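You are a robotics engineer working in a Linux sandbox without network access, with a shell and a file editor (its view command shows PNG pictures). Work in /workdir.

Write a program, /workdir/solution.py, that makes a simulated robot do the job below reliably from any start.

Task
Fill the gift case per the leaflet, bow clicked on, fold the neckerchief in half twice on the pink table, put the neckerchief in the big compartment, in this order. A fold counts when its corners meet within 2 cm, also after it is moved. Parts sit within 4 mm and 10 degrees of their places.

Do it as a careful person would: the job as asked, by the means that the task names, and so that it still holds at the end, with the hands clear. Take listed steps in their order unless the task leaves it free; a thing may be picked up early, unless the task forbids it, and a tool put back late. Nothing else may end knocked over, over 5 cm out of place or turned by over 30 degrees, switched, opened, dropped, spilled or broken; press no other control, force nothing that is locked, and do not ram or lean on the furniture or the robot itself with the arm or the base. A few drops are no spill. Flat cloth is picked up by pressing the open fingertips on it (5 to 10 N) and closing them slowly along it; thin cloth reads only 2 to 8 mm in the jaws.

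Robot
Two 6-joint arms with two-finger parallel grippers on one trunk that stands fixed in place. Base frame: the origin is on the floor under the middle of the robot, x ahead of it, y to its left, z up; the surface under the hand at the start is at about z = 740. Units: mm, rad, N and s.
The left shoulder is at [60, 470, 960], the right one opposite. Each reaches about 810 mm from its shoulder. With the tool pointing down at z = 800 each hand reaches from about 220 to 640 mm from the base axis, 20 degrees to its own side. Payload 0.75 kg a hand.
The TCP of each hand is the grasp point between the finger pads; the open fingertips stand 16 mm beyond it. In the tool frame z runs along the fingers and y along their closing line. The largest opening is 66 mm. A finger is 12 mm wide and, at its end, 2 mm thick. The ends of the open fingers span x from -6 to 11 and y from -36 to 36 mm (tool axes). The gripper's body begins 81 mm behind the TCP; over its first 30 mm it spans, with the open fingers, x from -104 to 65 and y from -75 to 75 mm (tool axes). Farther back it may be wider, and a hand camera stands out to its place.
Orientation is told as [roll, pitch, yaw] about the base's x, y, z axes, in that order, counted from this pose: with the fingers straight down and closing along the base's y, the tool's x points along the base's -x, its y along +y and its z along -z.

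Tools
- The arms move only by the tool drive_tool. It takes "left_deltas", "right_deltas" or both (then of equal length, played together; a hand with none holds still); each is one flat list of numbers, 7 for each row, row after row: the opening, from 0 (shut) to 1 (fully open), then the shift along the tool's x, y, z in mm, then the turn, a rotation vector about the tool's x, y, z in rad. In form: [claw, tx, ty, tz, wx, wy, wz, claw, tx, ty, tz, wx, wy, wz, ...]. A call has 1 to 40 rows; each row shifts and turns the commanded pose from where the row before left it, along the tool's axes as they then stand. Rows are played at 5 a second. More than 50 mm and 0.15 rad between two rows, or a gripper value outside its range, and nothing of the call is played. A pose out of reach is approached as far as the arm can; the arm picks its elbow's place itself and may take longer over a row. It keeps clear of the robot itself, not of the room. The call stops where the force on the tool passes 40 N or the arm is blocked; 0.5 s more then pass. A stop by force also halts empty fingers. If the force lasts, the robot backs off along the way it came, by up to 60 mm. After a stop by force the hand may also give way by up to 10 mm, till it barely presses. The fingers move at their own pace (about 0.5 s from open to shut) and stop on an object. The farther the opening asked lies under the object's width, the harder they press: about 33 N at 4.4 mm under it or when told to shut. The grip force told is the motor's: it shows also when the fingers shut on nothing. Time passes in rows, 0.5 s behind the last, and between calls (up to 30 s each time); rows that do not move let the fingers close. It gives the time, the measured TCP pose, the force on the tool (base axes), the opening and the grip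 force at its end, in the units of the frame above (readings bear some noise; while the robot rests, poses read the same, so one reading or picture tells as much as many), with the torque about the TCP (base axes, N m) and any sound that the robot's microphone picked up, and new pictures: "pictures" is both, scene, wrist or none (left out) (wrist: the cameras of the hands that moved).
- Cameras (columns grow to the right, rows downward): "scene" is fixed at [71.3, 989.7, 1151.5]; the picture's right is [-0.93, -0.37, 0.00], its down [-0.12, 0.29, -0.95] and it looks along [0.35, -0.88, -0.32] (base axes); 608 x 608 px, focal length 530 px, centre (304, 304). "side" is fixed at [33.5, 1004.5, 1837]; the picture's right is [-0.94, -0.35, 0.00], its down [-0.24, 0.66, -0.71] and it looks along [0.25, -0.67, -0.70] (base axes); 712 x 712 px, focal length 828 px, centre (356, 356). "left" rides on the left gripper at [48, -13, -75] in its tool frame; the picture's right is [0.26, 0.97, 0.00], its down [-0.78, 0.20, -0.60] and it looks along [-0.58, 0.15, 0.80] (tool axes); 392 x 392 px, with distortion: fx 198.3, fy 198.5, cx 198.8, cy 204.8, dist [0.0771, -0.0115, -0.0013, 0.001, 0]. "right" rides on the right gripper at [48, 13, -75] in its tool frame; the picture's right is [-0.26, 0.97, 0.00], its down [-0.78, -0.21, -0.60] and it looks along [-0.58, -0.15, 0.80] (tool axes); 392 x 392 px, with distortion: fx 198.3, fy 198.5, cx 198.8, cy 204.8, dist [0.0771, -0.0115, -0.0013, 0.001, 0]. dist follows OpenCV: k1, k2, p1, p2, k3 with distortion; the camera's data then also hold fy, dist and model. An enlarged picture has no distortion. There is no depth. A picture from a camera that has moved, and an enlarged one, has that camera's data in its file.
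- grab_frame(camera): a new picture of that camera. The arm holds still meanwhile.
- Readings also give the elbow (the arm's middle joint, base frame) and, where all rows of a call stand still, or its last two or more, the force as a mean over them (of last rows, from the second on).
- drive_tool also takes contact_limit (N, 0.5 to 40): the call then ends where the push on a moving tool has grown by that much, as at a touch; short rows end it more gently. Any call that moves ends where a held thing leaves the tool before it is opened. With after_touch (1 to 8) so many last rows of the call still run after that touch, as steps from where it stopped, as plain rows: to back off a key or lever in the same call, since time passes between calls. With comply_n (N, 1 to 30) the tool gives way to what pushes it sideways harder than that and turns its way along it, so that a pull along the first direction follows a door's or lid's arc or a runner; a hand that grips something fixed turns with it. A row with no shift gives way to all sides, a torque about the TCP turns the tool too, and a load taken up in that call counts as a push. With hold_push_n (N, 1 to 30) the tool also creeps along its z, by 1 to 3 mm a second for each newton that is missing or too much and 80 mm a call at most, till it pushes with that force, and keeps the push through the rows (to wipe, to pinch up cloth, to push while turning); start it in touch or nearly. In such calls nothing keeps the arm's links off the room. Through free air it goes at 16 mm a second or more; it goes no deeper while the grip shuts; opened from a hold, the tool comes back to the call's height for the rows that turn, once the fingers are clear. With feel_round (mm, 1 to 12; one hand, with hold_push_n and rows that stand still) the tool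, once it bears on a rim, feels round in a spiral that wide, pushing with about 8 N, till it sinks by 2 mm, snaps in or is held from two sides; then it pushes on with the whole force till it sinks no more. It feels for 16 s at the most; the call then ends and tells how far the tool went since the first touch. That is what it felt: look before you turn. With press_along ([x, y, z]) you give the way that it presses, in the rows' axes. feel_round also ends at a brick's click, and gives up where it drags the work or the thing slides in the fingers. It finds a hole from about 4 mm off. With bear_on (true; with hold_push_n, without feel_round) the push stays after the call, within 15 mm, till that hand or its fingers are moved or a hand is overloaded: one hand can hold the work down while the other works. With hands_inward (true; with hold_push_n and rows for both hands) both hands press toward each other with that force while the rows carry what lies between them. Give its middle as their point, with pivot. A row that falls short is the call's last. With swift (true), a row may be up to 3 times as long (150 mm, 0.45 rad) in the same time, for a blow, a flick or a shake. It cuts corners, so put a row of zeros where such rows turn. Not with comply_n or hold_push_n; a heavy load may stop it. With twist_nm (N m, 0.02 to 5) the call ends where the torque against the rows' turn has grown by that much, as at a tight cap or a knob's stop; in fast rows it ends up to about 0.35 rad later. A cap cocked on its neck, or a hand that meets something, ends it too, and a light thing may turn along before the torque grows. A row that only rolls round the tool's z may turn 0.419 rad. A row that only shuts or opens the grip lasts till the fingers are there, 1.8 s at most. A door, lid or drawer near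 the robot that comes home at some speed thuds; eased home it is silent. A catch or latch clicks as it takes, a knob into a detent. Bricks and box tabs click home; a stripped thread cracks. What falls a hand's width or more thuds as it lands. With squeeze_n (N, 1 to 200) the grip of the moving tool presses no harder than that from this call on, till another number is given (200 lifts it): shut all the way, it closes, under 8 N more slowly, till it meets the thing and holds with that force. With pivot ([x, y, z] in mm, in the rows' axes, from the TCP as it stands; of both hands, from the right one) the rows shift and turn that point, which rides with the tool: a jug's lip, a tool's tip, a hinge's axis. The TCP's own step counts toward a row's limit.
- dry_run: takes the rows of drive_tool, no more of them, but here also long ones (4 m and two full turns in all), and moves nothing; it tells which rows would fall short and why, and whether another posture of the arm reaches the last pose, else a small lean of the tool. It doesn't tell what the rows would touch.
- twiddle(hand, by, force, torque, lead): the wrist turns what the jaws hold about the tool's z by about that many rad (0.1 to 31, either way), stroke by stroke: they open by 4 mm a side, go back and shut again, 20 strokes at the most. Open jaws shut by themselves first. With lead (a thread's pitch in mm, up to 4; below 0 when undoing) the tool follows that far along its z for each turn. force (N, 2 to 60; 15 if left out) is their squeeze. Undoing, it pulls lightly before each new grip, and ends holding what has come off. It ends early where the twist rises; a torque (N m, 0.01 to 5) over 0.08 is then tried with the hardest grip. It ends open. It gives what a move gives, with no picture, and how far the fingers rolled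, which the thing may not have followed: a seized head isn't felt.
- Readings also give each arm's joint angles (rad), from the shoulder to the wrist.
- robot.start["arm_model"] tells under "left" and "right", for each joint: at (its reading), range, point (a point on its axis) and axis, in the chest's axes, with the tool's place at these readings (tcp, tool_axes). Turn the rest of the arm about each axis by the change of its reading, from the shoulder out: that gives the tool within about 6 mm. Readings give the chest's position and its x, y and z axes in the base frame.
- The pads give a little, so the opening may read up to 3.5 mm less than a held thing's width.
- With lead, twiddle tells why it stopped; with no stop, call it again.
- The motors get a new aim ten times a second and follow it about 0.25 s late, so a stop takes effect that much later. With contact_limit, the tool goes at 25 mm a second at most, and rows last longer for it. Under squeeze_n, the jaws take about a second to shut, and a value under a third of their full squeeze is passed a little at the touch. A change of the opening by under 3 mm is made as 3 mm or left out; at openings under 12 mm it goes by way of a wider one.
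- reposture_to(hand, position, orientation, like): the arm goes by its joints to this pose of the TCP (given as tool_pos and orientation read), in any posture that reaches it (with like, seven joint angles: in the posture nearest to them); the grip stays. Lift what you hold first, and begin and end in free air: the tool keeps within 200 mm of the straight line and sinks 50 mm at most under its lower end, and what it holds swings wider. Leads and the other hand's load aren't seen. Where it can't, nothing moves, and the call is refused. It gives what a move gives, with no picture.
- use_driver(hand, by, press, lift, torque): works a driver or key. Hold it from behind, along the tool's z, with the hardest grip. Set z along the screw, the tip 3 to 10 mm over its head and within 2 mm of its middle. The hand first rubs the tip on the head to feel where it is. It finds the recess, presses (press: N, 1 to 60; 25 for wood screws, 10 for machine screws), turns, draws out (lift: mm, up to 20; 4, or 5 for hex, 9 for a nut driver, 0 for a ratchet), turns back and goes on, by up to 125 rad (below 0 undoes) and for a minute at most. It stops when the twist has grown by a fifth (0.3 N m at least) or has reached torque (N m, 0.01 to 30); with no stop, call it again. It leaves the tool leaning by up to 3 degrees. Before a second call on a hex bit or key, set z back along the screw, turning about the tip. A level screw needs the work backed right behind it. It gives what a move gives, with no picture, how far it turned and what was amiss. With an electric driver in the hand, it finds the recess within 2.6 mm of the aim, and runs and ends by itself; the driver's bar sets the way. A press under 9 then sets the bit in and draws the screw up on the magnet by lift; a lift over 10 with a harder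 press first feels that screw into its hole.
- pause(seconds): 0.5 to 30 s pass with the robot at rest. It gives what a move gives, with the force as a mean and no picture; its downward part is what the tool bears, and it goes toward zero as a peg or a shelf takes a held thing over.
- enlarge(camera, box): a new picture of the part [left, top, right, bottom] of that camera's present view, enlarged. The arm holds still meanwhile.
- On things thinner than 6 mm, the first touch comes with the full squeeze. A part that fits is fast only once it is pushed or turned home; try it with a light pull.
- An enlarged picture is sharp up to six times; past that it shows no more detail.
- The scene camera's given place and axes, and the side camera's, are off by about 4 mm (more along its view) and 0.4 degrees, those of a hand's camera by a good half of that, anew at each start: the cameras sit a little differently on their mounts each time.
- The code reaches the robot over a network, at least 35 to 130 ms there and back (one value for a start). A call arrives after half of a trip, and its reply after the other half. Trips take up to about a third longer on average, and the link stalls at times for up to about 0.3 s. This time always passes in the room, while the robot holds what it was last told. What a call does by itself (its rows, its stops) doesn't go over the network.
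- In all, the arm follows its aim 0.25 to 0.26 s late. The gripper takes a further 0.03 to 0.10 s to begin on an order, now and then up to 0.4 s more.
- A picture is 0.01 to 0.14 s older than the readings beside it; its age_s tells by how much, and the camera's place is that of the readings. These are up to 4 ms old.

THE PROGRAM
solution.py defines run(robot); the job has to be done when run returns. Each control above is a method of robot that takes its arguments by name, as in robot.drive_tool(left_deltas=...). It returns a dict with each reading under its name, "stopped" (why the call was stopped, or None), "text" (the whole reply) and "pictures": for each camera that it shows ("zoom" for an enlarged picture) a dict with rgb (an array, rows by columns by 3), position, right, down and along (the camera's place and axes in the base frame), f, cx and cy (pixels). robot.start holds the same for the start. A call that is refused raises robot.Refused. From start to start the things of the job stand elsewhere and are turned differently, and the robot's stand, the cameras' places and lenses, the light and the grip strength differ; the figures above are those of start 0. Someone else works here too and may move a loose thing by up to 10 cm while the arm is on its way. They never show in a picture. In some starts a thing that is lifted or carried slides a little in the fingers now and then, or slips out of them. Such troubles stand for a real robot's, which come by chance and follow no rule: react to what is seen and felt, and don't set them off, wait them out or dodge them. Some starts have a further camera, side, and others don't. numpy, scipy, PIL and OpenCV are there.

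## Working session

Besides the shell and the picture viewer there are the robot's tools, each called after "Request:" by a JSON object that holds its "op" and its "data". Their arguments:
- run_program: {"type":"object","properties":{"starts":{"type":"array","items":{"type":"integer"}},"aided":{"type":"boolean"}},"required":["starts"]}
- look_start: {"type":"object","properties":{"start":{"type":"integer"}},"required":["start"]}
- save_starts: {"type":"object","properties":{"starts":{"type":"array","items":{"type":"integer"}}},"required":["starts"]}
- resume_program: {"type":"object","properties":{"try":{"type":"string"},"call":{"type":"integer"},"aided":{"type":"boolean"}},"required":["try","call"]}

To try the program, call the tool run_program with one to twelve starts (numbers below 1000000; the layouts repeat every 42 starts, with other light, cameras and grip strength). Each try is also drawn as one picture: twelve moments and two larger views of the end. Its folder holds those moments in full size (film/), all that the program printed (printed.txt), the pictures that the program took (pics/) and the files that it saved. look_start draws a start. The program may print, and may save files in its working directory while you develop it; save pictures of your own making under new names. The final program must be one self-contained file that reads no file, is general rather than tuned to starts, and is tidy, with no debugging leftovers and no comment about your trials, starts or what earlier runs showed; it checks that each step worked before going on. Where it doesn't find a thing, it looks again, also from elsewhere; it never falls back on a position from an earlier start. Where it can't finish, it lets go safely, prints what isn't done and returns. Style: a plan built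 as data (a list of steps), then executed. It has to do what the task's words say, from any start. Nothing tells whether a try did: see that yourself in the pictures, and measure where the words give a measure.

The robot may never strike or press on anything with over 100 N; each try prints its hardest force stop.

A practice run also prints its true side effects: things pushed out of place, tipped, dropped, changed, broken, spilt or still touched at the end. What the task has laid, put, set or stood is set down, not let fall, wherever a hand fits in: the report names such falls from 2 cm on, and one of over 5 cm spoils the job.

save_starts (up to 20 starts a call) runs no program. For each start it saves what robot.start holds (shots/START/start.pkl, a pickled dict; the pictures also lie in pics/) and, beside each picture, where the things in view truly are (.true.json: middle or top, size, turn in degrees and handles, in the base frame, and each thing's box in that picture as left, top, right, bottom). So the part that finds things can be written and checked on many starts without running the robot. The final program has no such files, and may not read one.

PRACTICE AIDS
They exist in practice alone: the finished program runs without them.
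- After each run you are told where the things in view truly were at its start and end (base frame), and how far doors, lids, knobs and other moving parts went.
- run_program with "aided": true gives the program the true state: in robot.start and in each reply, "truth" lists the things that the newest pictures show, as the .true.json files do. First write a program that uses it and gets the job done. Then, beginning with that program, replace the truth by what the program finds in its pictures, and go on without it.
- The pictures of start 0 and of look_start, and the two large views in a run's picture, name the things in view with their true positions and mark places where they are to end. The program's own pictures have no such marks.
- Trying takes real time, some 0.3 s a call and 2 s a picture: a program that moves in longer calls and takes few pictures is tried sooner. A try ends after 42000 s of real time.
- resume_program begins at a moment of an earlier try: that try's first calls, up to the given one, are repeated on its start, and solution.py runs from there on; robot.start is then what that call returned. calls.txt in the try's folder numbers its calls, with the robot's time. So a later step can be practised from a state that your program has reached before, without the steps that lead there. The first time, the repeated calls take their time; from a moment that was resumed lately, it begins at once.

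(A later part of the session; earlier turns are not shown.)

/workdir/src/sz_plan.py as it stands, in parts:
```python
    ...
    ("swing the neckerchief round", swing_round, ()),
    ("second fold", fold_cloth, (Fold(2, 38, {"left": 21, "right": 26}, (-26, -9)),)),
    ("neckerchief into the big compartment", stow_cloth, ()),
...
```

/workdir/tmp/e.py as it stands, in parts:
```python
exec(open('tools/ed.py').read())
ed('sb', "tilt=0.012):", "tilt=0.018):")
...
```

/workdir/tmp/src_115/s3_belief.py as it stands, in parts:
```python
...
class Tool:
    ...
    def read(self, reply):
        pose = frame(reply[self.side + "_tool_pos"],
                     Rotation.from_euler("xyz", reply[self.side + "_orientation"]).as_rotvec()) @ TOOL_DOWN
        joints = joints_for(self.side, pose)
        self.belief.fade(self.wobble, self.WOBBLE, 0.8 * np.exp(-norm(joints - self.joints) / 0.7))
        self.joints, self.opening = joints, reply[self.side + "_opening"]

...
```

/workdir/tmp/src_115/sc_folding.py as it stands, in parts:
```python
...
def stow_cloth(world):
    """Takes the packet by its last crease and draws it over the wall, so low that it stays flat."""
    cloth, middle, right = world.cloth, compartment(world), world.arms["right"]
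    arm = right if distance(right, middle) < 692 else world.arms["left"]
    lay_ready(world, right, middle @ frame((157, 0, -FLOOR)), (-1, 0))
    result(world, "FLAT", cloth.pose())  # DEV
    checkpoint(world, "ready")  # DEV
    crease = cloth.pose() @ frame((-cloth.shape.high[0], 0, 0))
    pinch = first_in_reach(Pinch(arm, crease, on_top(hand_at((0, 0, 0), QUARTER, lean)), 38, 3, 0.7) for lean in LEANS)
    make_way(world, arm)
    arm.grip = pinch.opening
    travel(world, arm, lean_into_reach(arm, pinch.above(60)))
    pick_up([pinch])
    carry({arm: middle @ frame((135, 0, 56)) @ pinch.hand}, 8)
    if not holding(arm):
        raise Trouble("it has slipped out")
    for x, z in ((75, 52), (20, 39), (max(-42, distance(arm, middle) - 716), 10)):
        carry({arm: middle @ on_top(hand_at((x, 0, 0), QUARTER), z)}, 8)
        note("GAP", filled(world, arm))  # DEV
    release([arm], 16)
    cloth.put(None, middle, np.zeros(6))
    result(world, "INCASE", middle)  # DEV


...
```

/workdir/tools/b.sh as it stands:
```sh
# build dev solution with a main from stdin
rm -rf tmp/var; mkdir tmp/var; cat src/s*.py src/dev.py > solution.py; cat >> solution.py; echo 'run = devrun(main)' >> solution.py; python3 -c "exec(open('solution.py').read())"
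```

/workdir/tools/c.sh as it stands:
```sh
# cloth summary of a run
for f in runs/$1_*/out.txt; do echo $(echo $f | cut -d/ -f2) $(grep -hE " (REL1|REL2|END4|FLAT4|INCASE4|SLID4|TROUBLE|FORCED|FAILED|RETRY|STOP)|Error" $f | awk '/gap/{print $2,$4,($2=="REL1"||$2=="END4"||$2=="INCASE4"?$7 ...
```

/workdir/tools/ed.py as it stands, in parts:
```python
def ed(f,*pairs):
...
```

View /workdir/tmp/m.png

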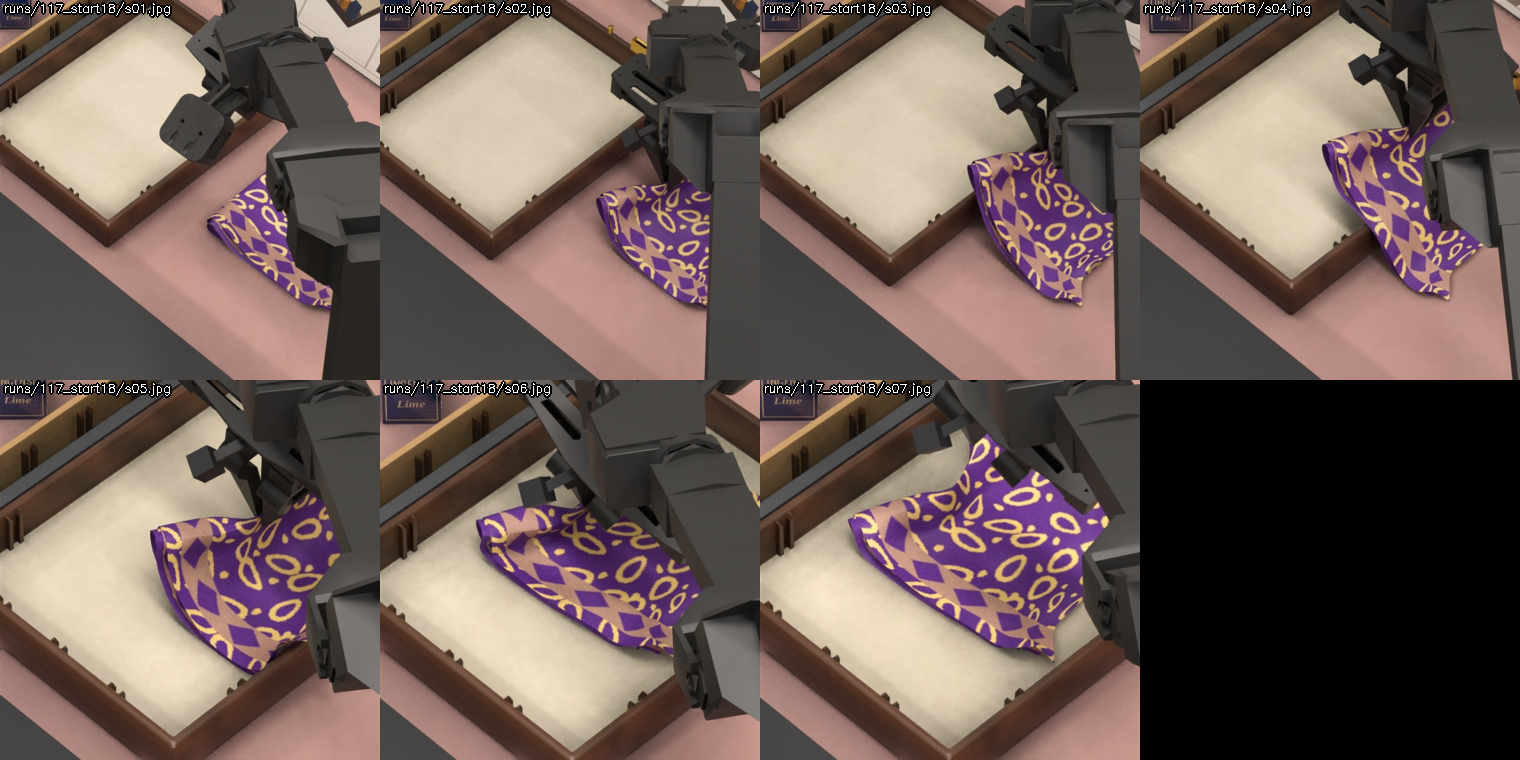

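```bash
cd /workdir && grep -h "^RES " runs/117*/*.txt runs/118*/*.txt | tr ' ' '\n' | tail -n +5
```

```text
1}
16
25
flat[[4,6,2],[11,3,2],[15,4,1]][304,-73,-6]
up[[5,5,2],[13,1,3],[21,4,0]][274,-69,-6]
135[[4,6,1],[13,2,1],[23,6,0]][214,-73,-6]
75[[1,3,1],[11,-3,0],[23,3,0]][160,-74,-6]
20[[-2,5,4],[1,0,17],[14,8,28]][101,-69,15]
-42[[1,5,2],[13,4,4],[25,7,4]][57,-62,0]
in[[1,4,2],[13,3,3],[24,6,2]][60,-62,0]
(39,
0.19)
RES
{'all':
1,
'pics':
1}
14
17
flat[[-5,-8,1],[0,-12,2],[-7,-11,5]][311,-66,-6]
up[[-5,-8,2],[7,-10,2],[1,-9,6]][289,-65,-6]
135[[-4,-8,1],[8,-8,1],[4,-8,3]][228,-64,-6]
75[[-5,-8,1],[9,-9,1],[4,-8,2]][170,-68,-6]
20[[-2,-9,-2],[8,-4,16],[4,-1,19]][101,-41,26]
-42[[-4,-9,1],[13,-6,1],[9,-5,5]][64,-50,0]
in[[-5,-9,1],[12,-6,1],[6,-6,5]][65,-50,0]
(30,
0.2)
```

```bash
cd /workdir && sed -i 's/^VARS.*/VARS = [dict(op=28, creep=0.7)] * 2 + [dict(op=34, creep=1.2)] * 2 + [dict(op=34, creep=0.2)] * 2/' tmp/step.py && sh tools/b.sh < tmp/step.py
```

```text
(no output)
```

Request:
{"op": "resume_program", "data": {"try": "116_start18", "call": 227, "aided": true}}

```text
start 18: the program ran to its end; ended at 407 s after 18 calls; force stops 0; side effects: none; picture: runs/119_start18/film.png
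truly, at the start (base frame, mm): long divider middle [415.0, 202.0, 765.0], turned 0.0 degrees; short divider middle [285.0, 333.0, 765.0], turned -90.0 degrees; short divider middle [285.0, 297.0, 765.0], turned -90.0 degrees; short divider middle [285.0, 261.0, 765.0], turned -90.0 degrees; greeting card middle [285.0, 369.0, 767.0], turned 0.0 degrees; soap box middle [613.0, 341.0, 779.0], turned -69.0 degrees; rose water bottle middle [410.0, 388.0, 785.0], turned 171.0 degrees; amber oil bottle middle [331.0, 481.0, 785.0], turned -145.0 degrees; incense box middle [415.0, 261.0, 779.0], turned -44.0 degrees; red bow middle [520.0, 366.0, 752.0], turned 172.0 degrees; neckerchief middle [404.0, -292.0, 740.0], its own corners [[263.0, -97.0, 740.0], [209.0, -433.0, 740.0], [545.0, -487.0, 740.0], [599.0, -151.0, 740.0]], 100% lying open; pink table top [580.0, -70.0, 740.0], turned -90.0 degrees; big compartment top [447.0, 45.0, 746.0], turned -90.0 degrees; gift case middle [415.0, 45.0, 765.0], turned -90.0 degrees; gift case leaflet middle [720.0, 29.0, 873.0], turned -92.0 degrees
truly, at the end (base frame, mm): long divider middle [415.0, 202.0, 765.0], turned 0.0 degrees; short divider middle [285.0, 333.0, 765.0], turned -90.0 degrees; short divider middle [285.0, 297.0, 765.0], turned -90.0 degrees; short divider middle [285.0, 261.0, 765.0], turned -90.0 degrees; greeting card middle [285.0, 369.0, 767.0], turned 0.0 degrees; soap box middle [613.0, 341.0, 779.0], turned -69.0 degrees; rose water bottle middle [410.0, 388.0, 785.0], turned 171.0 degrees; amber oil bottle middle [331.0, 481.0, 785.0], turned -145.0 degrees; incense box middle [415.0, 261.0, 779.0], turned -44.0 degrees; red bow middle [520.0, 366.0, 752.0], turned 172.0 degrees; neckerchief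 middle [420.0, 42.0, 750.0], its own corners [[365.0, -28.0, 748.0], [360.0, -33.0, 752.0], [362.0, -36.0, 759.0], [362.0, -23.0, 746.0]], 21% lying open; pink table top [580.0, -70.0, 740.0], turned -90.0 degrees; big compartment top [429.0, 64.0, 746.0], turned -90.0 degrees; gift case middle [397.0, 64.0, 765.0], turned -90.0 degrees; gift case leaflet middle [720.0, 29.0, 873.0], turned -92.0 degrees
```

Request:
{"op": "resume_program", "data": {"try": "116_start6", "call": 236, "aided": true}}

```text
start 6: the program ran to its end; ended at 460 s after 18 calls; force stops 0; side effects: none; picture: runs/120_start6/film.png
truly, at the start (base frame, mm): long divider middle [415.0, 202.0, 765.0], turned 0.0 degrees; short divider middle [285.0, 333.0, 765.0], turned -90.0 degrees; short divider middle [285.0, 297.0, 765.0], turned -90.0 degrees; short divider middle [285.0, 261.0, 765.0], turned -90.0 degrees; greeting card middle [285.0, 369.0, 767.0], turned 0.0 degrees; soap box middle [480.0, 416.0, 779.0], turned 10.0 degrees; rose water bottle middle [722.0, 339.0, 785.0], turned 175.0 degrees; amber oil bottle middle [609.0, 175.0, 785.0], turned -69.0 degrees; incense box middle [618.0, 265.0, 779.0], turned 105.0 degrees; red bow middle [475.0, 271.0, 752.0], turned -138.0 degrees; neckerchief middle [437.0, -290.0, 740.0], its own corners [[325.0, -77.0, 740.0], [224.0, -402.0, 740.0], [549.0, -503.0, 740.0], [650.0, -178.0, 740.0]], 100% lying open; pink table top [580.0, -70.0, 740.0], turned -90.0 degrees; big compartment top [447.0, 45.0, 746.0], turned -90.0 degrees; gift case middle [415.0, 45.0, 765.0], turned -90.0 degrees
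truly, at the end (base frame, mm): long divider middle [415.0, 202.0, 765.0], turned 0.0 degrees; short divider middle [285.0, 333.0, 765.0], turned -90.0 degrees; short divider middle [285.0, 297.0, 765.0], turned -90.0 degrees; short divider middle [285.0, 261.0, 765.0], turned -90.0 degrees; greeting card middle [285.0, 369.0, 767.0], turned 0.0 degrees; soap box middle [480.0, 416.0, 779.0], turned 10.0 degrees; rose water bottle middle [722.0, 339.0, 785.0], turned 175.0 degrees; amber oil bottle middle [609.0, 175.0, 785.0], turned -69.0 degrees; incense box middle [618.0, 265.0, 779.0], turned 105.0 degrees; red bow middle [475.0, 271.0, 752.0], turned -138.0 degrees; neckerchief middle [421.0, 60.0, 750.0], its own corners [[358.0, -6.0, 747.0], [356.0, -18.0, 748.0], [357.0, -12.0, 750.0], [368.0, -11.0, 746.0]], 20% lying open; pink table top [580.0, -70.0, 740.0], turned -90.0 degrees; big compartment top [427.0, 66.0, 746.0], turned -90.0 degrees; gift case middle [395.0, 66.0, 765.0], turned -90.0 degrees; gift case leaflet middle [770.0, -54.0, 873.0], turned -88.0 degrees
```

Request:
{"op": "resume_program", "data": {"try": "116_start18", "call": 227, "aided": true}}

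```text
start 18: the program ran to its end; ended at 408 s after 18 calls; force stops 0; side effects: none; picture: runs/121_start18/film.png
truly, at the start (base frame, mm): long divider middle [415.0, 202.0, 765.0], turned 0.0 degrees; short divider middle [285.0, 333.0, 765.0], turned -90.0 degrees; short divider middle [285.0, 297.0, 765.0], turned -90.0 degrees; short divider middle [285.0, 261.0, 765.0], turned -90.0 degrees; greeting card middle [285.0, 369.0, 767.0], turned 0.0 degrees; soap box middle [613.0, 341.0, 779.0], turned -69.0 degrees; rose water bottle middle [410.0, 388.0, 785.0], turned 171.0 degrees; amber oil bottle middle [331.0, 481.0, 785.0], turned -145.0 degrees; incense box middle [415.0, 261.0, 779.0], turned -44.0 degrees; red bow middle [520.0, 366.0, 752.0], turned 172.0 degrees; neckerchief middle [404.0, -292.0, 740.0], its own corners [[263.0, -97.0, 740.0], [209.0, -433.0, 740.0], [545.0, -487.0, 740.0], [599.0, -151.0, 740.0]], 100% lying open; pink table top [580.0, -70.0, 740.0], turned -90.0 degrees; big compartment top [447.0, 45.0, 746.0], turned -90.0 degrees; gift case middle [415.0, 45.0, 765.0], turned -90.0 degrees; gift case leaflet middle [720.0, 29.0, 873.0], turned -92.0 degrees
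truly, at the end (base frame, mm): long divider middle [415.0, 202.0, 765.0], turned 0.0 degrees; short divider middle [285.0, 333.0, 765.0], turned -90.0 degrees; short divider middle [285.0, 297.0, 765.0], turned -90.0 degrees; short divider middle [285.0, 261.0, 765.0], turned -90.0 degrees; greeting card middle [285.0, 369.0, 767.0], turned 0.0 degrees; soap box middle [613.0, 341.0, 779.0], turned -69.0 degrees; rose water bottle middle [410.0, 388.0, 785.0], turned 171.0 degrees; amber oil bottle middle [331.0, 481.0, 785.0], turned -145.0 degrees; incense box middle [415.0, 261.0, 779.0], turned -44.0 degrees; red bow middle [520.0, 366.0, 752.0], turned 172.0 degrees; neckerchief middle [420.0, 63.0, 750.0], its own corners [[372.0, -7.0, 748.0], [368.0, -16.0, 751.0], [372.0, -28.0, 750.0], [366.0, -5.0, 746.0]], 20% lying open; pink table top [580.0, -70.0, 740.0], turned -90.0 degrees; big compartment top [429.0, 64.0, 746.0], turned -90.0 degrees; gift case middle [397.0, 64.0, 765.0], turned -90.0 degrees; gift case leaflet middle [720.0, 29.0, 873.0], turned -92.0 degrees
```

Request:
{"op": "resume_program", "data": {"try": "116_start6", "call": 236, "aided": true}}

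```text
start 6: the program ran to its end; ended at 456 s after 18 calls; force stops 0; side effects: none; picture: runs/122_start6/film.png
truly, at the start (base frame, mm): long divider middle [415.0, 202.0, 765.0], turned 0.0 degrees; short divider middle [285.0, 333.0, 765.0], turned -90.0 degrees; short divider middle [285.0, 297.0, 765.0], turned -90.0 degrees; short divider middle [285.0, 261.0, 765.0], turned -90.0 degrees; greeting card middle [285.0, 369.0, 767.0], turned 0.0 degrees; soap box middle [480.0, 416.0, 779.0], turned 10.0 degrees; rose water bottle middle [722.0, 339.0, 785.0], turned 175.0 degrees; amber oil bottle middle [609.0, 175.0, 785.0], turned -69.0 degrees; incense box middle [618.0, 265.0, 779.0], turned 105.0 degrees; red bow middle [475.0, 271.0, 752.0], turned -138.0 degrees; neckerchief middle [437.0, -290.0, 740.0], its own corners [[325.0, -77.0, 740.0], [224.0, -402.0, 740.0], [549.0, -503.0, 740.0], [650.0, -178.0, 740.0]], 100% lying open; pink table top [580.0, -70.0, 740.0], turned -90.0 degrees; big compartment top [447.0, 45.0, 746.0], turned -90.0 degrees; gift case middle [415.0, 45.0, 765.0], turned -90.0 degrees
truly, at the end (base frame, mm): long divider middle [415.0, 202.0, 765.0], turned 0.0 degrees; short divider middle [285.0, 333.0, 765.0], turned -90.0 degrees; short divider middle [285.0, 297.0, 765.0], turned -90.0 degrees; short divider middle [285.0, 261.0, 765.0], turned -90.0 degrees; greeting card middle [285.0, 369.0, 767.0], turned 0.0 degrees; soap box middle [480.0, 416.0, 779.0], turned 10.0 degrees; rose water bottle middle [722.0, 339.0, 785.0], turned 175.0 degrees; amber oil bottle middle [609.0, 175.0, 785.0], turned -69.0 degrees; incense box middle [618.0, 265.0, 779.0], turned 105.0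 degrees; red bow middle [475.0, 271.0, 752.0], turned -138.0 degrees; neckerchief middle [424.0, 61.0, 749.0], its own corners [[363.0, -9.0, 747.0], [363.0, -17.0, 748.0], [365.0, -14.0, 750.0], [373.0, -13.0, 746.0]], 20% lying open; pink table top [580.0, -70.0, 740.0], turned -90.0 degrees; big compartment top [427.0, 66.0, 746.0], turned -90.0 degrees; gift case middle [395.0, 66.0, 765.0], turned -90.0 degrees; gift case leaflet middle [770.0, -54.0, 873.0], turned -88.0 degrees
```

Request:
{"op": "resume_program", "data": {"try": "116_start18", "call": 227, "aided": true}}

```text
start 18: the program ran to its end; ended at 408 s after 18 calls; force stops 0; side effects: none; picture: runs/123_start18/film.png
truly, at the start (base frame, mm): long divider middle [415.0, 202.0, 765.0], turned 0.0 degrees; short divider middle [285.0, 333.0, 765.0], turned -90.0 degrees; short divider middle [285.0, 297.0, 765.0], turned -90.0 degrees; short divider middle [285.0, 261.0, 765.0], turned -90.0 degrees; greeting card middle [285.0, 369.0, 767.0], turned 0.0 degrees; soap box middle [613.0, 341.0, 779.0], turned -69.0 degrees; rose water bottle middle [410.0, 388.0, 785.0], turned 171.0 degrees; amber oil bottle middle [331.0, 481.0, 785.0], turned -145.0 degrees; incense box middle [415.0, 261.0, 779.0], turned -44.0 degrees; red bow middle [520.0, 366.0, 752.0], turned 172.0 degrees; neckerchief middle [404.0, -292.0, 740.0], its own corners [[263.0, -97.0, 740.0], [209.0, -433.0, 740.0], [545.0, -487.0, 740.0], [599.0, -151.0, 740.0]], 100% lying open; pink table top [580.0, -70.0, 740.0], turned -90.0 degrees; big compartment top [447.0, 45.0, 746.0], turned -90.0 degrees; gift case middle [415.0, 45.0, 765.0], turned -90.0 degrees; gift case leaflet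 middle [720.0, 29.0, 873.0], turned -92.0 degrees
truly, at the end (base frame, mm): long divider middle [415.0, 202.0, 765.0], turned 0.0 degrees; short divider middle [285.0, 333.0, 765.0], turned -90.0 degrees; short divider middle [285.0, 297.0, 765.0], turned -90.0 degrees; short divider middle [285.0, 261.0, 765.0], turned -90.0 degrees; greeting card middle [285.0, 369.0, 767.0], turned 0.0 degrees; soap box middle [613.0, 341.0, 779.0], turned -69.0 degrees; rose water bottle middle [410.0, 388.0, 785.0], turned 171.0 degrees; amber oil bottle middle [331.0, 481.0, 785.0], turned -145.0 degrees; incense box middle [415.0, 261.0, 779.0], turned -44.0 degrees; red bow middle [520.0, 366.0, 752.0], turned 172.0 degrees; neckerchief middle [414.0, 59.0, 750.0], its own corners [[364.0, -9.0, 747.0], [357.0, -18.0, 751.0], [360.0, -26.0, 753.0], [358.0, -5.0, 746.0]], 20% lying open; pink table top [580.0, -70.0, 740.0], turned -90.0 degrees; big compartment top [429.0, 64.0, 746.0], turned -90.0 degrees; gift case middle [397.0, 64.0, 765.0], turned -90.0 degrees; gift case leaflet middle [720.0, 29.0, 873.0], turned -92.0 degrees
```

Request:
{"op": "resume_program", "data": {"try": "116_start6", "call": 236, "aided": true}}

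```text
start 6: the program ran to its end; ended at 456 s after 18 calls; force stops 0; side effects: none; picture: runs/124_start6/film.png
truly, at the start (base frame, mm): long divider middle [415.0, 202.0, 765.0], turned 0.0 degrees; short divider middle [285.0, 333.0, 765.0], turned -90.0 degrees; short divider middle [285.0, 297.0, 765.0], turned -90.0 degrees; short divider middle [285.0, 261.0, 765.0], turned -90.0 degrees; greeting card middle [285.0, 369.0, 767.0], turned 0.0 degrees; soap box middle [480.0, 416.0, 779.0], turned 10.0 degrees; rose water bottle middle [722.0, 339.0, 785.0], turned 175.0 degrees; amber oil bottle middle [609.0, 175.0, 785.0], turned -69.0 degrees; incense box middle [618.0, 265.0, 779.0], turned 105.0 degrees; red bow middle [475.0, 271.0, 752.0], turned -138.0 degrees; neckerchief middle [437.0, -290.0, 740.0], its own corners [[325.0, -77.0, 740.0], [224.0, -402.0, 740.0], [549.0, -503.0, 740.0], [650.0, -178.0, 740.0]], 100% lying open; pink table top [580.0, -70.0, 740.0], turned -90.0 degrees; big compartment top [447.0, 45.0, 746.0], turned -90.0 degrees; gift case middle [415.0, 45.0, 765.0], turned -90.0 degrees
truly, at the end (base frame, mm): long divider middle [415.0, 202.0, 765.0], turned 0.0 degrees; short divider middle [285.0, 333.0, 765.0], turned -90.0 degrees; short divider middle [285.0, 297.0, 765.0], turned -90.0 degrees; short divider middle [285.0, 261.0, 765.0], turned -90.0 degrees; greeting card middle [285.0, 369.0, 767.0], turned 0.0 degrees; soap box middle [480.0, 416.0, 779.0], turned 10.0 degrees; rose water bottle middle [722.0, 339.0, 785.0], turned 175.0 degrees; amber oil bottle middle [609.0, 175.0, 785.0], turned -69.0 degrees; incense box middle [618.0, 265.0, 779.0], turned 105.0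 degrees; red bow middle [475.0, 271.0, 752.0], turned -138.0 degrees; neckerchief middle [426.0, 68.0, 749.0], its own corners [[359.0, 2.0, 748.0], [363.0, -9.0, 748.0], [365.0, -4.0, 750.0], [368.0, -4.0, 746.0]], 21% lying open; pink table top [580.0, -70.0, 740.0], turned -90.0 degrees; big compartment top [427.0, 66.0, 746.0], turned -90.0 degrees; gift case middle [395.0, 66.0, 765.0], turned -90.0 degrees; gift case leaflet middle [770.0, -54.0, 873.0], turned -88.0 degrees
```

```bash
cd /workdir && grep -h "^RES " runs/119*/*.txt runs/12*/*.txt
```

```text
RES {'op': 28, 'creep': 0.7} 16 18 flat[[4,6,2],[11,3,2],[15,4,1]] in[[5,3,2],[10,-2,6],[13,0,13]] (40, 0.21)
RES {'op': 28, 'creep': 0.7} 14 14 flat[[-5,-8,1],[0,-12,2],[-7,-11,5]] in[[-5,-10,1],[7,-12,2],[1,-11,4]] (34, 0.2)
RES {'op': 34, 'creep': 1.2} 16 24 flat[[4,6,2],[11,3,2],[15,4,1]] in[[2,6,2],[11,2,5],[23,6,4]] (43, 0.2)
RES {'op': 34, 'creep': 1.2} 14 11 flat[[-5,-8,1],[0,-12,2],[-7,-11,5]] in[[-4,-10,1],[4,-10,2],[1,-8,4]] (29, 0.2)
RES {'op': 34, 'creep': 0.2} 16 22 flat[[4,6,2],[11,3,2],[15,4,1]] in[[4,6,1],[13,-1,5],[21,2,7]] (44, 0.2)
RES {'op': 34, 'creep': 0.2} 14 12 flat[[-5,-8,1],[0,-12,2],[-7,-11,5]] in[[-6,-9,2],[5,-5,2],[0,-3,4]] (27, 0.21)
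```

```bash
cd /workdir && python3 - <<'E'
exec(open('tools/ed.py').read())
ed('sc','QUARTER, lean)), 38, 3, 0.7)','QUARTER, lean)), 34, 3, 0.7)')
ed('sz','(-26, -9)','(-28, -8)')
E
cat tmp/full.py; sh tools/b.sh < tmp/full.py; sed -n 1,107p src/dev.py; cat tools/g.sh
```

```text
def main(robot):
    DEV.update(draw=False, checkpoints=True, shots=False)
    all_steps(robot)


import contextlib, pickle, time, os, traceback
np.set_printoptions(precision=2, suppress=True, linewidth=200)
DEV = dict(n=0, t=0.0, moves=[], draw=True, dir='.', last=None)


def note(*words):
    print('%.0f' % DEV['t'], *[('%.2f' % w if isinstance(w, (float, np.floating)) else w.round(1) if isinstance(w, np.ndarray) and w.dtype.kind == 'f' else w) for w in words])


def record(reply):
    DEV['t'] = reply['time_s']
    if reply['stopped'] or 'short' in reply['text'] or 'measured one' in reply['text']:
        note('STOP', [l[:40] + l[40:].split('as the arm can')[-1][:90] for l in reply['text'].split('\n') if 'stopped in' in l or 'reach' in l])


def trace(view, node, outline, share):
    if not DEV['draw']:
        return
    if not hasattr(view, 'im'):
        DEV['n'] += 1
        view.id = DEV['n']
        view.im = np.clip(view.rgb[..., ::-1], 0, 255).astype(np.uint8).copy()
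        view.k = 0
    if len(outline) >= 12:
        view.pose = view.camera.pose()
        off, q = outline.match(2)
        for u, g in zip(outline.pixels, q):
            cv2.circle(view.im, tuple(np.round(u * 16).astype(int)), 6, (0, 255, 0) if g > 0.25 else (255, 255, 0), -1, cv2.LINE_AA, 4)
        view.k += 1
        cv2.putText(view.im, '%s %.2f' % (node.name, share), (3, 14 + 12 * view.k), 0, 0.4, (255, 255, 255), 1)
    cv2.imwrite('%s/v%03d_%s.jpg' % (DEV['dir'], view.id, view.camera.name), view.im, [1, 92])


class Recorder:
    def __init__(self, robot):
        self.robot, self.start, self.Refused, self.log, self.truth = robot, robot.start, robot.Refused, [('start', {}, robot.start)], {}

    def __getattr__(self, name):
        def call(**k):
            r = getattr(self.robot, name)(**k)
            self.log.append((name, k, r))
            if r.get('truth'):
                new = {t['name'] for t in r['truth']}
                same = DEV.get('truth_t') == DEV['t']
                DEV['truth'] = r['truth'] + [t for t in DEV.get('truth') or [] if t['name'] not in new or (same and t['centre'] not in [u.get('centre') for u in r['truth']] if 'centre' in t else False)]
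                DEV['truth_t'] = DEV['t']
            return r
        return call


def devrun(main):
    def go(robot):
        rec = Recorder(robot)
        with contextlib.redirect_stdout(open('out.txt', 'w', buffering=1)):
            try:
                t = time.time()
                main(rec)
            except Exception:
                print(traceback.format_exc())
            finally:
                print('real', time.time() - t, 'cpu', time.process_time())
                pickle.dump(DEV['moves'], open('moves.pkl', 'wb'))
                pickle.dump([(n, k, {a: ({c: {d: e for d, e in p.items() if d != 'rgb'} for c, p in b.items()} if a == 'pictures' else b) for a, b in r.items()}) for n, k, r in rec.log], open('log.pkl', 'wb'))
    return go


def compare(world, names=None):
    tr = DEV.get('truth') or []
    c = [t for t in tr if t['name'] == 'gift case']
    if not c:
        return
    M = frame((*c[0]['centre'][:2], 740), (0, 0, np.radians(c[0]['yaw'] + 90))) @ inv(world.case.pose())
    out = []
    for p in world.things:
        T = M @ p.pose()
        ts = [t for t in tr if t['name'] == p.name]
        if names and (p.name not in names or p is not next(x for x in world.parts if x.name == p.name and not x.place)):
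            continue
        if ts:
            t = min(ts, key=lambda t: norm(T[:3, 3] - t['centre']))
            n = 360 / getattr(getattr(p, 'kind', None), 'symmetry', 4)
            out.append('%s %s %.0f' % (p.name[:5], (T[:3, 3] - t['centre']).round(1), 0 if n < 20 else (np.degrees(heading(T[:, 0])) - t.get('yaw', 0) + 45) % 90 - 45))
        else:
            out.append('%s @%s %.0f' % (p.name[:7], T[:3, 3].round(), np.degrees(heading(T[:, 0]))))
    note('ERR', '; '.join(out), 'MISSING', [p.name for p in world.parts if p not in world.things])


def true_misfit(part, place):
    tr = DEV.get('truth') or []
    c = [t for t in tr if t['name'] == 'gift case']
    ts = [t for t in tr if t['name'] == part.name]
    if not c or not ts:
        return None
    M = inv(frame((*c[0]['centre'][:2], 740), (0, 0, np.radians(c[0]['yaw'] + 90))))
    t = min(ts, key=lambda t: norm(apply(M, t['centre']) - place.local[:3, 3]))
    return '%s yaw %s tilt %s case %s %s' % ((apply(M, t['centre']) - place.local[:3, 3]).round(1), t['yaw'], t.get('tilt'), c[0]['centre'][:2], c[0]['yaw'])


def all_steps(robot, first=0, last=99):
    world = DEV['world'] = World(robot)
    for name, f, a in PLAN[:2] + PLAN[max(first, 2):last]:
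        note('STEP', name)
        checkpoint(world, 'step%d' % [id(s[2]) if s[2] else s[0] for s in PLAN].index(id(a) if a else name))
        if not carry_out(world, name, f, a):
            return note('FAILED', name)
n=$(ls runs | tail -1 | cut -d_ -f1); for d in runs/${n}_*; do echo "== ${d#runs/}"; grep -E "(REL|END|CASE|SLID)[124] gap|TROUBLE|STOP|FAILED${1:+|$1}" $d/out.txt | cut -d' ' -f2- | sed -E 's/ gap//; s/ xy [0-9]+//; s/\],\[/ /g; s/[][]+/ /g' | tr -s ' ' | cut -c1-90; grep -A30 Traceback $d/out.txt | grep -v "^ *[~^]" | tail -5 | head -3; done
```

Request:
{"op": "run_program", "data": {"starts": [86,89,92,96,97,100], "aided": true}}

```text
start 86: the program ran to its end; ended at 807 s after 580 calls; force stops 0; side effects: none; picture: runs/125_start86/film.png
truly, at the start (base frame, mm): long divider middle [415.0, 202.0, 765.0], turned 0.0 degrees; short divider middle [285.0, 333.0, 765.0], turned -90.0 degrees; short divider middle [285.0, 297.0, 765.0], turned -90.0 degrees; short divider middle [285.0, 261.0, 765.0], turned -90.0 degrees; greeting card middle [285.0, 369.0, 767.0], turned 0.0 degrees; soap box middle [607.0, 222.0, 779.0], turned -27.0 degrees; rose water bottle middle [262.0, 216.0, 785.0], turned -51.0 degrees; amber oil bottle middle [616.0, 100.0, 785.0], turned -101.0 degrees; incense box middle [536.0, 399.0, 779.0], turned -3.0 degrees; red bow middle [424.0, 315.0, 752.0], turned 129.0 degrees; neckerchief middle [470.0, -294.0, 740.0], its own corners [[274.0, -155.0, 740.0], [331.0, -490.0, 740.0], [666.0, -433.0, 740.0], [609.0, -98.0, 740.0]], 100% lying open; pink table top [580.0, -70.0, 740.0], turned -90.0 degrees; big compartment top [447.0, 45.0, 746.0], turned -90.0 degrees; gift case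 middle [415.0, 45.0, 765.0], turned -90.0 degrees; gift case leaflet middle [779.0, 111.0, 873.0], turned -91.0 degrees
truly, at the end (base frame, mm): long divider middle [318.0, 65.0, 765.0], turned -90.0 degrees; short divider middle [289.0, 115.0, 765.0], turned -90.0 degrees; short divider middle [289.0, 65.0, 765.0], turned -90.0 degrees; short divider middle [288.0, 15.0, 765.0], turned 90.0 degrees; greeting card middle [535.0, 4.0, 799.0], turned 90.0 degrees; soap box middle [289.0, 140.0, 785.0], turned -90.0 degrees; rose water bottle middle [288.0, 89.0, 791.0], turned -84.0 degrees; amber oil bottle middle [288.0, 39.0, 791.0], turned -135.0 degrees; incense box middle [288.0, -11.0, 785.0], turned -90.0 degrees; red bow middle [535.0, 64.0, 788.0], turned 44.0 degrees; neckerchief middle [428.0, 64.0, 750.0], its own corners [[376.0, -12.0, 746.0], [388.0, -13.0, 747.0], [378.0, -11.0, 749.0], [380.0, -14.0, 746.0]], 20% lying open; pink table top [580.0, -70.0, 740.0], turned -90.0 degrees; big compartment top [428.0, 64.0, 746.0], turned -90.0 degrees; gift case middle [397.0, 64.0, 765.0], turned -90.0 degrees

start 89: the program ran to its end; ended at 445 s after 337 calls; force stops 0; side effects: none; picture: runs/125_start89/film.png
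truly, at the start (base frame, mm): long divider middle [415.0, 202.0, 765.0], turned 0.0 degrees; short divider middle [285.0, 333.0, 765.0], turned -90.0 degrees; short divider middle [285.0, 297.0, 765.0], turned -90.0 degrees; short divider middle [285.0, 261.0, 765.0], turned -90.0 degrees; greeting card middle [285.0, 369.0, 767.0], turned 0.0 degrees; soap box middle [672.0, 214.0, 779.0], turned 159.0 degrees; rose water bottle middle [521.0, 252.0, 785.0], turned 88.0 degrees; amber oil bottle middle [565.0, 422.0, 785.0], turned -13.0 degrees; incense box middle [579.0, 353.0, 779.0], turned 22.0 degrees; red bow middle [337.0, 464.0, 752.0], turned 40.0 degrees; neckerchief middle [432.0, -327.0, 740.0], its own corners [[268.0, -151.0, 740.0], [256.0, -491.0, 740.0], [596.0, -503.0, 740.0], [608.0, -163.0, 740.0]], 100% lying open; pink table top [580.0, -70.0, 740.0], turned -90.0 degrees; big compartment top [447.0, 45.0, 746.0], turned -90.0 degrees; gift case middle [415.0, 45.0, 765.0], turned -90.0 degrees; gift case leaflet middle [714.0, -75.0, 873.0], turned -93.0 degrees
truly, at the end (base frame, mm): long divider middle [318.0, 64.0, 765.0], turned -90.0 degrees; short divider middle [374.0, 0.0, 748.0], turned -154.0 degrees; short divider middle [288.0, 64.0, 765.0], turned -90.0 degrees; short divider middle [289.0, 14.0, 765.0], turned -90.0 degrees; greeting card middle [285.0, 369.0, 767.0], turned 0.0 degrees; soap box middle [672.0, 214.0, 779.0], turned 159.0 degrees; rose water bottle middle [521.0, 252.0, 785.0], turned 88.0 degrees; amber oil bottle middle [565.0, 422.0, 785.0], turned -13.0 degrees; incense box middle [579.0, 353.0, 779.0], turned 22.0 degrees; red bow middle [337.0, 464.0, 752.0], turned 40.0 degrees; neckerchief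 middle [432.0, -327.0, 740.0], its own corners [[268.0, -151.0, 740.0], [256.0, -491.0, 740.0], [596.0, -503.0, 740.0], [608.0, -163.0, 740.0]], 100% lying open; pink table top [580.0, -70.0, 740.0], turned -90.0 degrees; big compartment top [428.0, 65.0, 746.0], turned -90.0 degrees; gift case middle [397.0, 65.0, 765.0], turned -90.0 degrees; gift case leaflet middle [714.0, -75.0, 873.0], turned -93.0 degrees

start 92: the program ran to its end; ended at 791 s after 562 calls; force stops 0; side effects: none; picture: runs/125_start92/film.png
truly, at the start (base frame, mm): long divider middle [415.0, 202.0, 765.0], turned 0.0 degrees; short divider middle [285.0, 333.0, 765.0], turned -90.0 degrees; short divider middle [285.0, 297.0, 765.0], turned -90.0 degrees; short divider middle [285.0, 261.0, 765.0], turned -90.0 degrees; greeting card middle [285.0, 369.0, 767.0], turned 0.0 degrees; soap box middle [547.0, 302.0, 779.0], turned -98.0 degrees; rose water bottle middle [600.0, 227.0, 785.0], turned 114.0 degrees; amber oil bottle middle [311.0, 457.0, 785.0], turned -39.0 degrees; incense box middle [390.0, 319.0, 779.0], turned -162.0 degrees; red bow middle [669.0, 400.0, 752.0], turned 19.0 degrees; neckerchief middle [445.0, -333.0, 740.0], its own corners [[258.0, -181.0, 740.0], [293.0, -520.0, 740.0], [632.0, -485.0, 740.0], [597.0, -146.0, 740.0]], 100% lying open; pink table top [580.0, -70.0, 740.0], turned -90.0 degrees; big compartment top [447.0, 45.0, 746.0], turned -90.0 degrees; gift case middle [415.0, 45.0, 765.0], turned -90.0 degrees; gift case leaflet middle [758.0, 120.0, 873.0], turned -88.0 degrees
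truly, at the end (base frame, mm): long divider middle [316.0, 69.0, 765.0], turned -90.0 degrees; short divider middle [286.0, 119.0, 765.0], turned -90.0 degrees; short divider middle [287.0, 68.0, 765.0], turned -90.0 degrees; short divider middle [286.0, 19.0, 765.0], turned -90.0 degrees; greeting card middle [532.0, 8.0, 799.0], turned 90.0 degrees; soap box middle [287.0, 143.0, 785.0], turned 179.0 degrees; rose water bottle middle [286.0, 94.0, 791.0], turned 63.0 degrees; amber oil bottle middle [286.0, 44.0, 791.0], turned -102.0 degrees; incense box middle [285.0, -5.0, 785.0], turned 89.0 degrees; red bow middle [533.0, 68.0, 788.0], turned 0.0 degrees; neckerchief middle [416.0, 61.0, 749.0], its own corners [[354.0, -12.0, 747.0], [353.0, -9.0, 748.0], [351.0, -6.0, 750.0], [354.0, -12.0, 746.0]], 21% lying open; big compartment top [426.0, 68.0, 746.0], turned -90.0 degrees; gift case middle [394.0, 68.0, 765.0], turned -90.0 degrees; gift case leaflet middle [758.0, 120.0, 873.0], turned -88.0 degrees

start 96: the program ran to its end; ended at 770 s after 552 calls; force stops 0; side effects: none; picture: runs/125_start96/film.png
truly, at the start (base frame, mm): long divider middle [415.0, 202.0, 765.0], turned 0.0 degrees; short divider middle [285.0, 333.0, 765.0], turned -90.0 degrees; short divider middle [285.0, 297.0, 765.0], turned -90.0 degrees; short divider middle [285.0, 261.0, 765.0], turned -90.0 degrees; greeting card middle [285.0, 369.0, 767.0], turned 0.0 degrees; soap box middle [592.0, 340.0, 779.0], turned 129.0 degrees; rose water bottle middle [537.0, 272.0, 785.0], turned -84.0 degrees; amber oil bottle middle [710.0, 227.0, 785.0], turned 23.0 degrees; incense box middle [259.0, 215.0, 779.0], turned 64.0 degrees;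 red bow middle [439.0, 466.0, 752.0], turned 81.0 degrees; neckerchief middle [463.0, -318.0, 740.0], its own corners [[312.0, -131.0, 740.0], [276.0, -469.0, 740.0], [614.0, -505.0, 740.0], [650.0, -167.0, 740.0]], 100% lying open; pink table top [580.0, -70.0, 740.0], turned -90.0 degrees; big compartment top [447.0, 45.0, 746.0], turned -90.0 degrees; gift case middle [415.0, 45.0, 765.0], turned -90.0 degrees
truly, at the end (base frame, mm): long divider middle [316.0, 67.0, 765.0], turned -90.0 degrees; short divider middle [287.0, 117.0, 765.0], turned -90.0 degrees; short divider middle [286.0, 67.0, 765.0], turned -90.0 degrees; short divider middle [286.0, 17.0, 765.0], turned 90.0 degrees; greeting card middle [533.0, 7.0, 799.0], turned 90.0 degrees; soap box middle [287.0, 142.0, 785.0], turned 89.0 degrees; rose water bottle middle [285.0, 92.0, 791.0], turned -132.0 degrees; amber oil bottle middle [287.0, 42.0, 791.0], turned -74.0 degrees; incense box middle [286.0, -9.0, 785.0], turned -1.0 degrees; red bow middle [533.0, 67.0, 788.0], turned 45.0 degrees; neckerchief middle [426.0, 67.0, 751.0], its own corners [[373.0, -7.0, 747.0], [378.0, -12.0, 750.0], [378.0, -8.0, 753.0], [376.0, -4.0, 746.0]], 19% lying open; big compartment top [426.0, 67.0, 746.0], turned -90.0 degrees; gift case middle [395.0, 67.0, 765.0], turned -90.0 degrees

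start 97: the program ran to its end; ended at 802 s after 578 calls; force stops 0; side effects: none; picture: runs/125_start97/film.png
truly, at the start (base frame, mm): long divider middle [415.0, 402.0, 765.0], turned 0.0 degrees; short divider middle [285.0, 533.0, 765.0], turned -90.0 degrees; short divider middle [285.0, 497.0, 765.0], turned -90.0 degrees; short divider middle [285.0, 461.0, 765.0], turned -90.0 degrees; greeting card middle [285.0, 569.0, 767.0], turned 0.0 degrees; soap box middle [598.0, 546.0, 779.0], turned -62.0 degrees; rose water bottle middle [697.0, 503.0, 785.0], turned 34.0 degrees; amber oil bottle middle [260.0, 632.0, 785.0], turned 33.0 degrees; incense box middle [504.0, 476.0, 779.0], turned -95.0 degrees; red bow middle [374.0, 537.0, 752.0], turned -26.0 degrees; neckerchief middle [421.0, -114.0, 740.0], its own corners [[224.0, 24.0, 740.0], [283.0, -311.0, 740.0], [618.0, -252.0, 740.0], [559.0, 83.0, 740.0]], 100% lying open; pink table top [580.0, 130.0, 740.0], turned -90.0 degrees; big compartment top [447.0, 245.0, 746.0], turned -90.0 degrees; gift case middle [415.0, 245.0, 765.0], turned -90.0 degrees
truly, at the end (base frame, mm): long divider middle [336.0, 245.0, 765.0], turned -90.0 degrees; short divider middle [307.0, 295.0, 765.0], turned -90.0 degrees; short divider middle [307.0, 245.0, 765.0], turned -90.0 degrees; short divider middle [306.0, 195.0, 765.0], turned -90.0 degrees; greeting card middle [553.0, 185.0, 799.0], turned -90.0 degrees; soap box middle [307.0, 319.0, 785.0], turned -90.0 degrees; rose water bottle middle [308.0, 269.0, 791.0], turned -52.0 degrees; amber oil bottle middle [307.0, 219.0, 791.0], turned -59.0 degrees; incense box middle [307.0, 168.0, 785.0], turned -180.0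 degrees; red bow middle [553.0, 245.0, 788.0], turned -135.0 degrees; neckerchief middle [430.0, 241.0, 751.0], its own corners [[418.0, 177.0, 747.0], [377.0, 183.0, 749.0], [373.0, 184.0, 758.0], [367.0, 175.0, 746.0]], 17% lying open; pink table top [580.0, 130.0, 740.0], turned -90.0 degrees; big compartment top [446.0, 245.0, 746.0], turned -90.0 degrees; gift case middle [415.0, 245.0, 765.0], turned -90.0 degrees; card clip middle [370.0, -910.0, 765.0], turned -90.0 degrees; gift case leaflet middle [780.0, 177.0, 873.0], turned -103.0 degrees

start 100: the program ran to its end; ended at 811 s after 558 calls; force stops 0; side effects: none; picture: runs/125_start100/film.png
truly, at the start (base frame, mm): long divider middle [415.0, 202.0, 765.0], turned 0.0 degrees; short divider middle [285.0, 333.0, 765.0], turned -90.0 degrees; short divider middle [285.0, 297.0, 765.0], turned -90.0 degrees; short divider middle [285.0, 261.0, 765.0], turned -90.0 degrees; greeting card middle [285.0, 369.0, 767.0], turned 0.0 degrees; soap box middle [508.0, 410.0, 779.0], turned 126.0 degrees; rose water bottle middle [402.0, 344.0, 785.0], turned 85.0 degrees; amber oil bottle middle [355.0, 276.0, 785.0], turned -100.0 degrees; incense box middle [328.0, 470.0, 779.0], turned -150.0 degrees; red bow middle [488.0, 261.0, 752.0], turned -70.0 degrees; neckerchief middle [410.0, -336.0, 740.0], its own corners [[236.0, -170.0, 740.0], [244.0, -510.0, 740.0], [584.0, -502.0, 740.0], [576.0, -162.0, 740.0]], 100% lying open; pink table top [580.0, -70.0, 740.0], turned -90.0 degrees; big compartment top [447.0, 45.0, 746.0], turned -90.0 degrees; gift case middle [415.0, 45.0, 765.0], turned -90.0 degrees; gift case leaflet middle [771.0, 96.0, 873.0], turned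 -100.0 degrees
truly, at the end (base frame, mm): long divider middle [316.0, 65.0, 765.0], turned -90.0 degrees; short divider middle [287.0, 115.0, 765.0], turned -90.0 degrees; short divider middle [287.0, 65.0, 765.0], turned -90.0 degrees; short divider middle [287.0, 15.0, 765.0], turned -90.0 degrees; greeting card middle [534.0, 5.0, 799.0], turned 90.0 degrees; soap box middle [287.0, 141.0, 785.0], turned 0.0 degrees; rose water bottle middle [286.0, 90.0, 791.0], turned 20.0 degrees; amber oil bottle middle [287.0, 40.0, 791.0], turned -149.0 degrees; incense box middle [287.0, -10.0, 785.0], turned 90.0 degrees; red bow middle [533.0, 65.0, 788.0], turned -90.0 degrees; neckerchief middle [416.0, 60.0, 750.0], its own corners [[358.0, -12.0, 747.0], [365.0, -12.0, 752.0], [359.0, -15.0, 753.0], [358.0, -11.0, 746.0]], 21% lying open; pink table top [580.0, -70.0, 740.0], turned -90.0 degrees; big compartment top [426.0, 65.0, 746.0], turned -90.0 degrees; gift case middle [395.0, 65.0, 765.0], turned -90.0 degrees
```

```bash
cd /workdir; sh tools/c.sh 125
```

```text
125_start100 REL1 10 [[0,-7,7],[3,2,0]] REL2 13 END4 8 [[0,1,1],[-1,7,4],[-1,-1,5]] FLAT4 8 INCASE4 9 [[1,0,1],[1,7,6],[4,1,7]] 0.21
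125_start86 RETRY long divider; REL1 16 [[-2,-10,12],[5,3,5]] REL2 19 END4 18 [[-1,0,1],[4,13,2],[-10,2,3]] FLAT4 18 INCASE4 12 [[-2,-4,0],[-1,8,1],[-3,-2,3]] 0.20
125_start89 STOP ['stopped in row 7 (left hand): the held thing left th; TROUBLE the arm was stopped; TROUBLE no way to grasp it; TROUBLE no way to grasp it; TROUBLE no way to grasp it; TROUBLE no way to grasp it; STOP ['stopped in row 23 (left hand): the held thing left t; TROUBLE the arm was stopped; FAILED short divider;
125_start92 REL1 10 [[-2,-4,1],[1,6,8]] REL2 21 END4 14 [[0,2,1],[-6,0,2],[-12,-2,7]] FLAT4 16 INCASE4 8 [[0,0,1],[-3,-1,2],[-6,-3,4]] 0.21
125_start96 REL1 13 [[-1,-1,7],[9,8,4]] REL2 17 END4 13 [[3,0,3],[10,5,4],[0,6,11]] FLAT4 13 INCASE4 9 [[3,-3,1],[8,2,4],[4,2,7]] 0.19
125_start97 RETRY short divider; REL1 49 [[-49,-4,1],[-23,3,5]] REL2 55 END4 51 [[-10,50,1],[-6,10,4],[-23,2,4]] FLAT4 52 INCASE4 51 [[-2,51,1],[-8,10,3],[-9,6,12]] 0.17
```

```bash
cd /workdir && grep -n "STEP short" runs/125_start89/out.txt; awk '/STEP short/{n++} n>=3' runs/125_start89/out.txt | grep -v settle | cut -c1-220 | head -70
```

```text
99:117 STEP short divider
128:159 STEP short divider
160:199 STEP short divider
199 STEP short divider
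199 CHECKPOINT step5 136
204 PLAN short divider 0.72
204 take short divider left [-31.   11.8 137.8   0.   30.4 -31.1] 0.00
207 candidate gift case [399.3  62.3 740. ] -0.00 0.89
210 candidate gift case [399.9  61.  740. ] -0.00 0.65
210 candidate gift case [400.2  60.6 740. ] -0.04 0.62
210 candidate gift case [400.2  60.6 740. ] -0.04 0.62
210 candidate gift case [403.4  60.7 740. ] -0.07 0.65
210 candidate short divider [287.8 330.5 765. ] -0.00 0.96
210 ERR short [1.7 2.2 0. ] -0 MISSING []
214 gripped 3.00 21.30 [ 1.7 -0.5  6. ]
219 STOP ['stopped in row 7 (left hand): the held thing left the tool; the commanded pose is now the measured one']
short divider: the arm was stopped
219 TROUBLE the arm was stopped
226 candidate gift case [399.8  60.9 740. ] -0.00 0.77
229 candidate gift case [399.7  61.  740. ] -0.00 0.82
232 candidate gift case [399.7  61.  740. ] -0.00 0.75
235 candidate gift case [399.7  61.  740. ] -0.00 0.83
239 candidate gift case [399.7  61.1 740. ] -0.00 0.86
242 candidate gift case [399.7  61.  740. ] -0.00 0.80
242 candidate short divider [289.6 328.3 765. ] 0.19 0.30
242 candidate short divider [287.9 343.1 777. ] 0.18 0.29
242 candidate short divider [291.  330.7 760. ] 0.17 0.95
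242 candidate short divider [291.1 330.7 760. ] 0.17 0.96
242 candidate short divider [283.2 337.2 760. ] 0.12 0.62
242 candidate short divider [296.7 338.8 760. ] 0.12 0.62
242 take short divider left [-31.8  13.4 137.6  -0.   29.   51.3] 0.00
251 candidate gift case [399.4  62.2 740. ] -0.00 0.91
254 candidate gift case [400.3  61.1 740. ] -0.00 0.79
254 candidate short divider [290.9 330.9 760. ] -0.00 0.85
254 ERR short [1.6 2.6 0. ] -0 MISSING []
260 gripped 51.80 21.20 [-1.9  0.2 12.6]
269 PLAN short divider inf
short divider: no way to grasp it
269 TROUBLE no way to grasp it
282 candidate gift case [400.2  61.1 740. ] -0.00 0.36
282 candidate gift case [400.2  61.1 740. ] -0.04 0.36
282 candidate gift case [400.2  61.1 740. ] -0.04 0.36
282 candidate gift case [400.2  61.1 740. ] -0.07 0.36
282 candidate short divider [468.6 344.  771.1] -0.00 0.86
282 held [-0.2  0.   0.5 -0.1 -0.6  0.5]
282 ERR short [1.4 0.4 0.1] -7 MISSING []
285 entered [-0.2  0.7 -1.3] [ 0.1 -0.4  1.1]
285 candidate gift case [400.2  61.1 740. ] -0.00 0.36
285 candidate gift case [400.2  61.1 740. ] -0.04 0.36
285 candidate gift case [400.2  61.1 740. ] -0.04 0.36
285 candidate gift case [400.2  61.1 740. ] -0.07 0.36
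285 candidate short divider [469.8 341.8 752.7] -0.00 0.86
285 held [-0.2  0.1  0.7 -0.1 -0.7  0.5]
285 ERR short [ 1.6  0.2 -0.3] -4 MISSING []
285 misfit [-0.2  0.7  7.7] 0.51
291 down [ 1.2 -0.2 -0.3] [1.  0.1 0.6] 
294 candidate gift case [400.2  61.1 740. ] -0.00 0.36
294 candidate gift case [400.2  61.1 740. ] -0.04 0.36
294 candidate gift case [400.2  61.1 740. ] -0.04 0.36
294 candidate gift case [400.2  61.1 740. ] -0.07 0.36
294 candidate short divider [470.9 340.  741.7] -0.00 0.93
294 SEATED short True [ 0.9 -1.1 -3.3] 0.53 true [-399.   -63.1 -743. ] yaw -179.0 tilt 90 case [397.0, 65.0] -90.0
296 candidate gift case [400.3  61.2 740. ] -0.00 0.36
296 candidate gift case [400.3  61.2 740. ] -0.04 0.36
296 candidate gift case [400.3  61.2 740. ] -0.04 0.36
296 candidate gift case [400.3  61.2 740. ] -0.07 0.36
296 candidate short divider [470.8 340.1 741.8] -0.00 0.95
296 SEATED short True [ 0.8 -1.  -3.2] 0.70 true [-399.   -63.1 -743. ] yaw -179.0 tilt 90 case [397.0, 65.0] -90.0
299 take short divider left [-22.3  37.3  96.5  10.8  50.6  60.5] 9.17
304 candidate gift case [399.7  62.4 740. ] -0.00 0.85
307 candidate gift case [399.5  62.3 740. ] -0.00 0.36
307 candidate gift case [399.5  62.3 740. ] -0.04 0.36
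307 candidate gift case [399.5  62.3 740. ] -0.04 0.36
```

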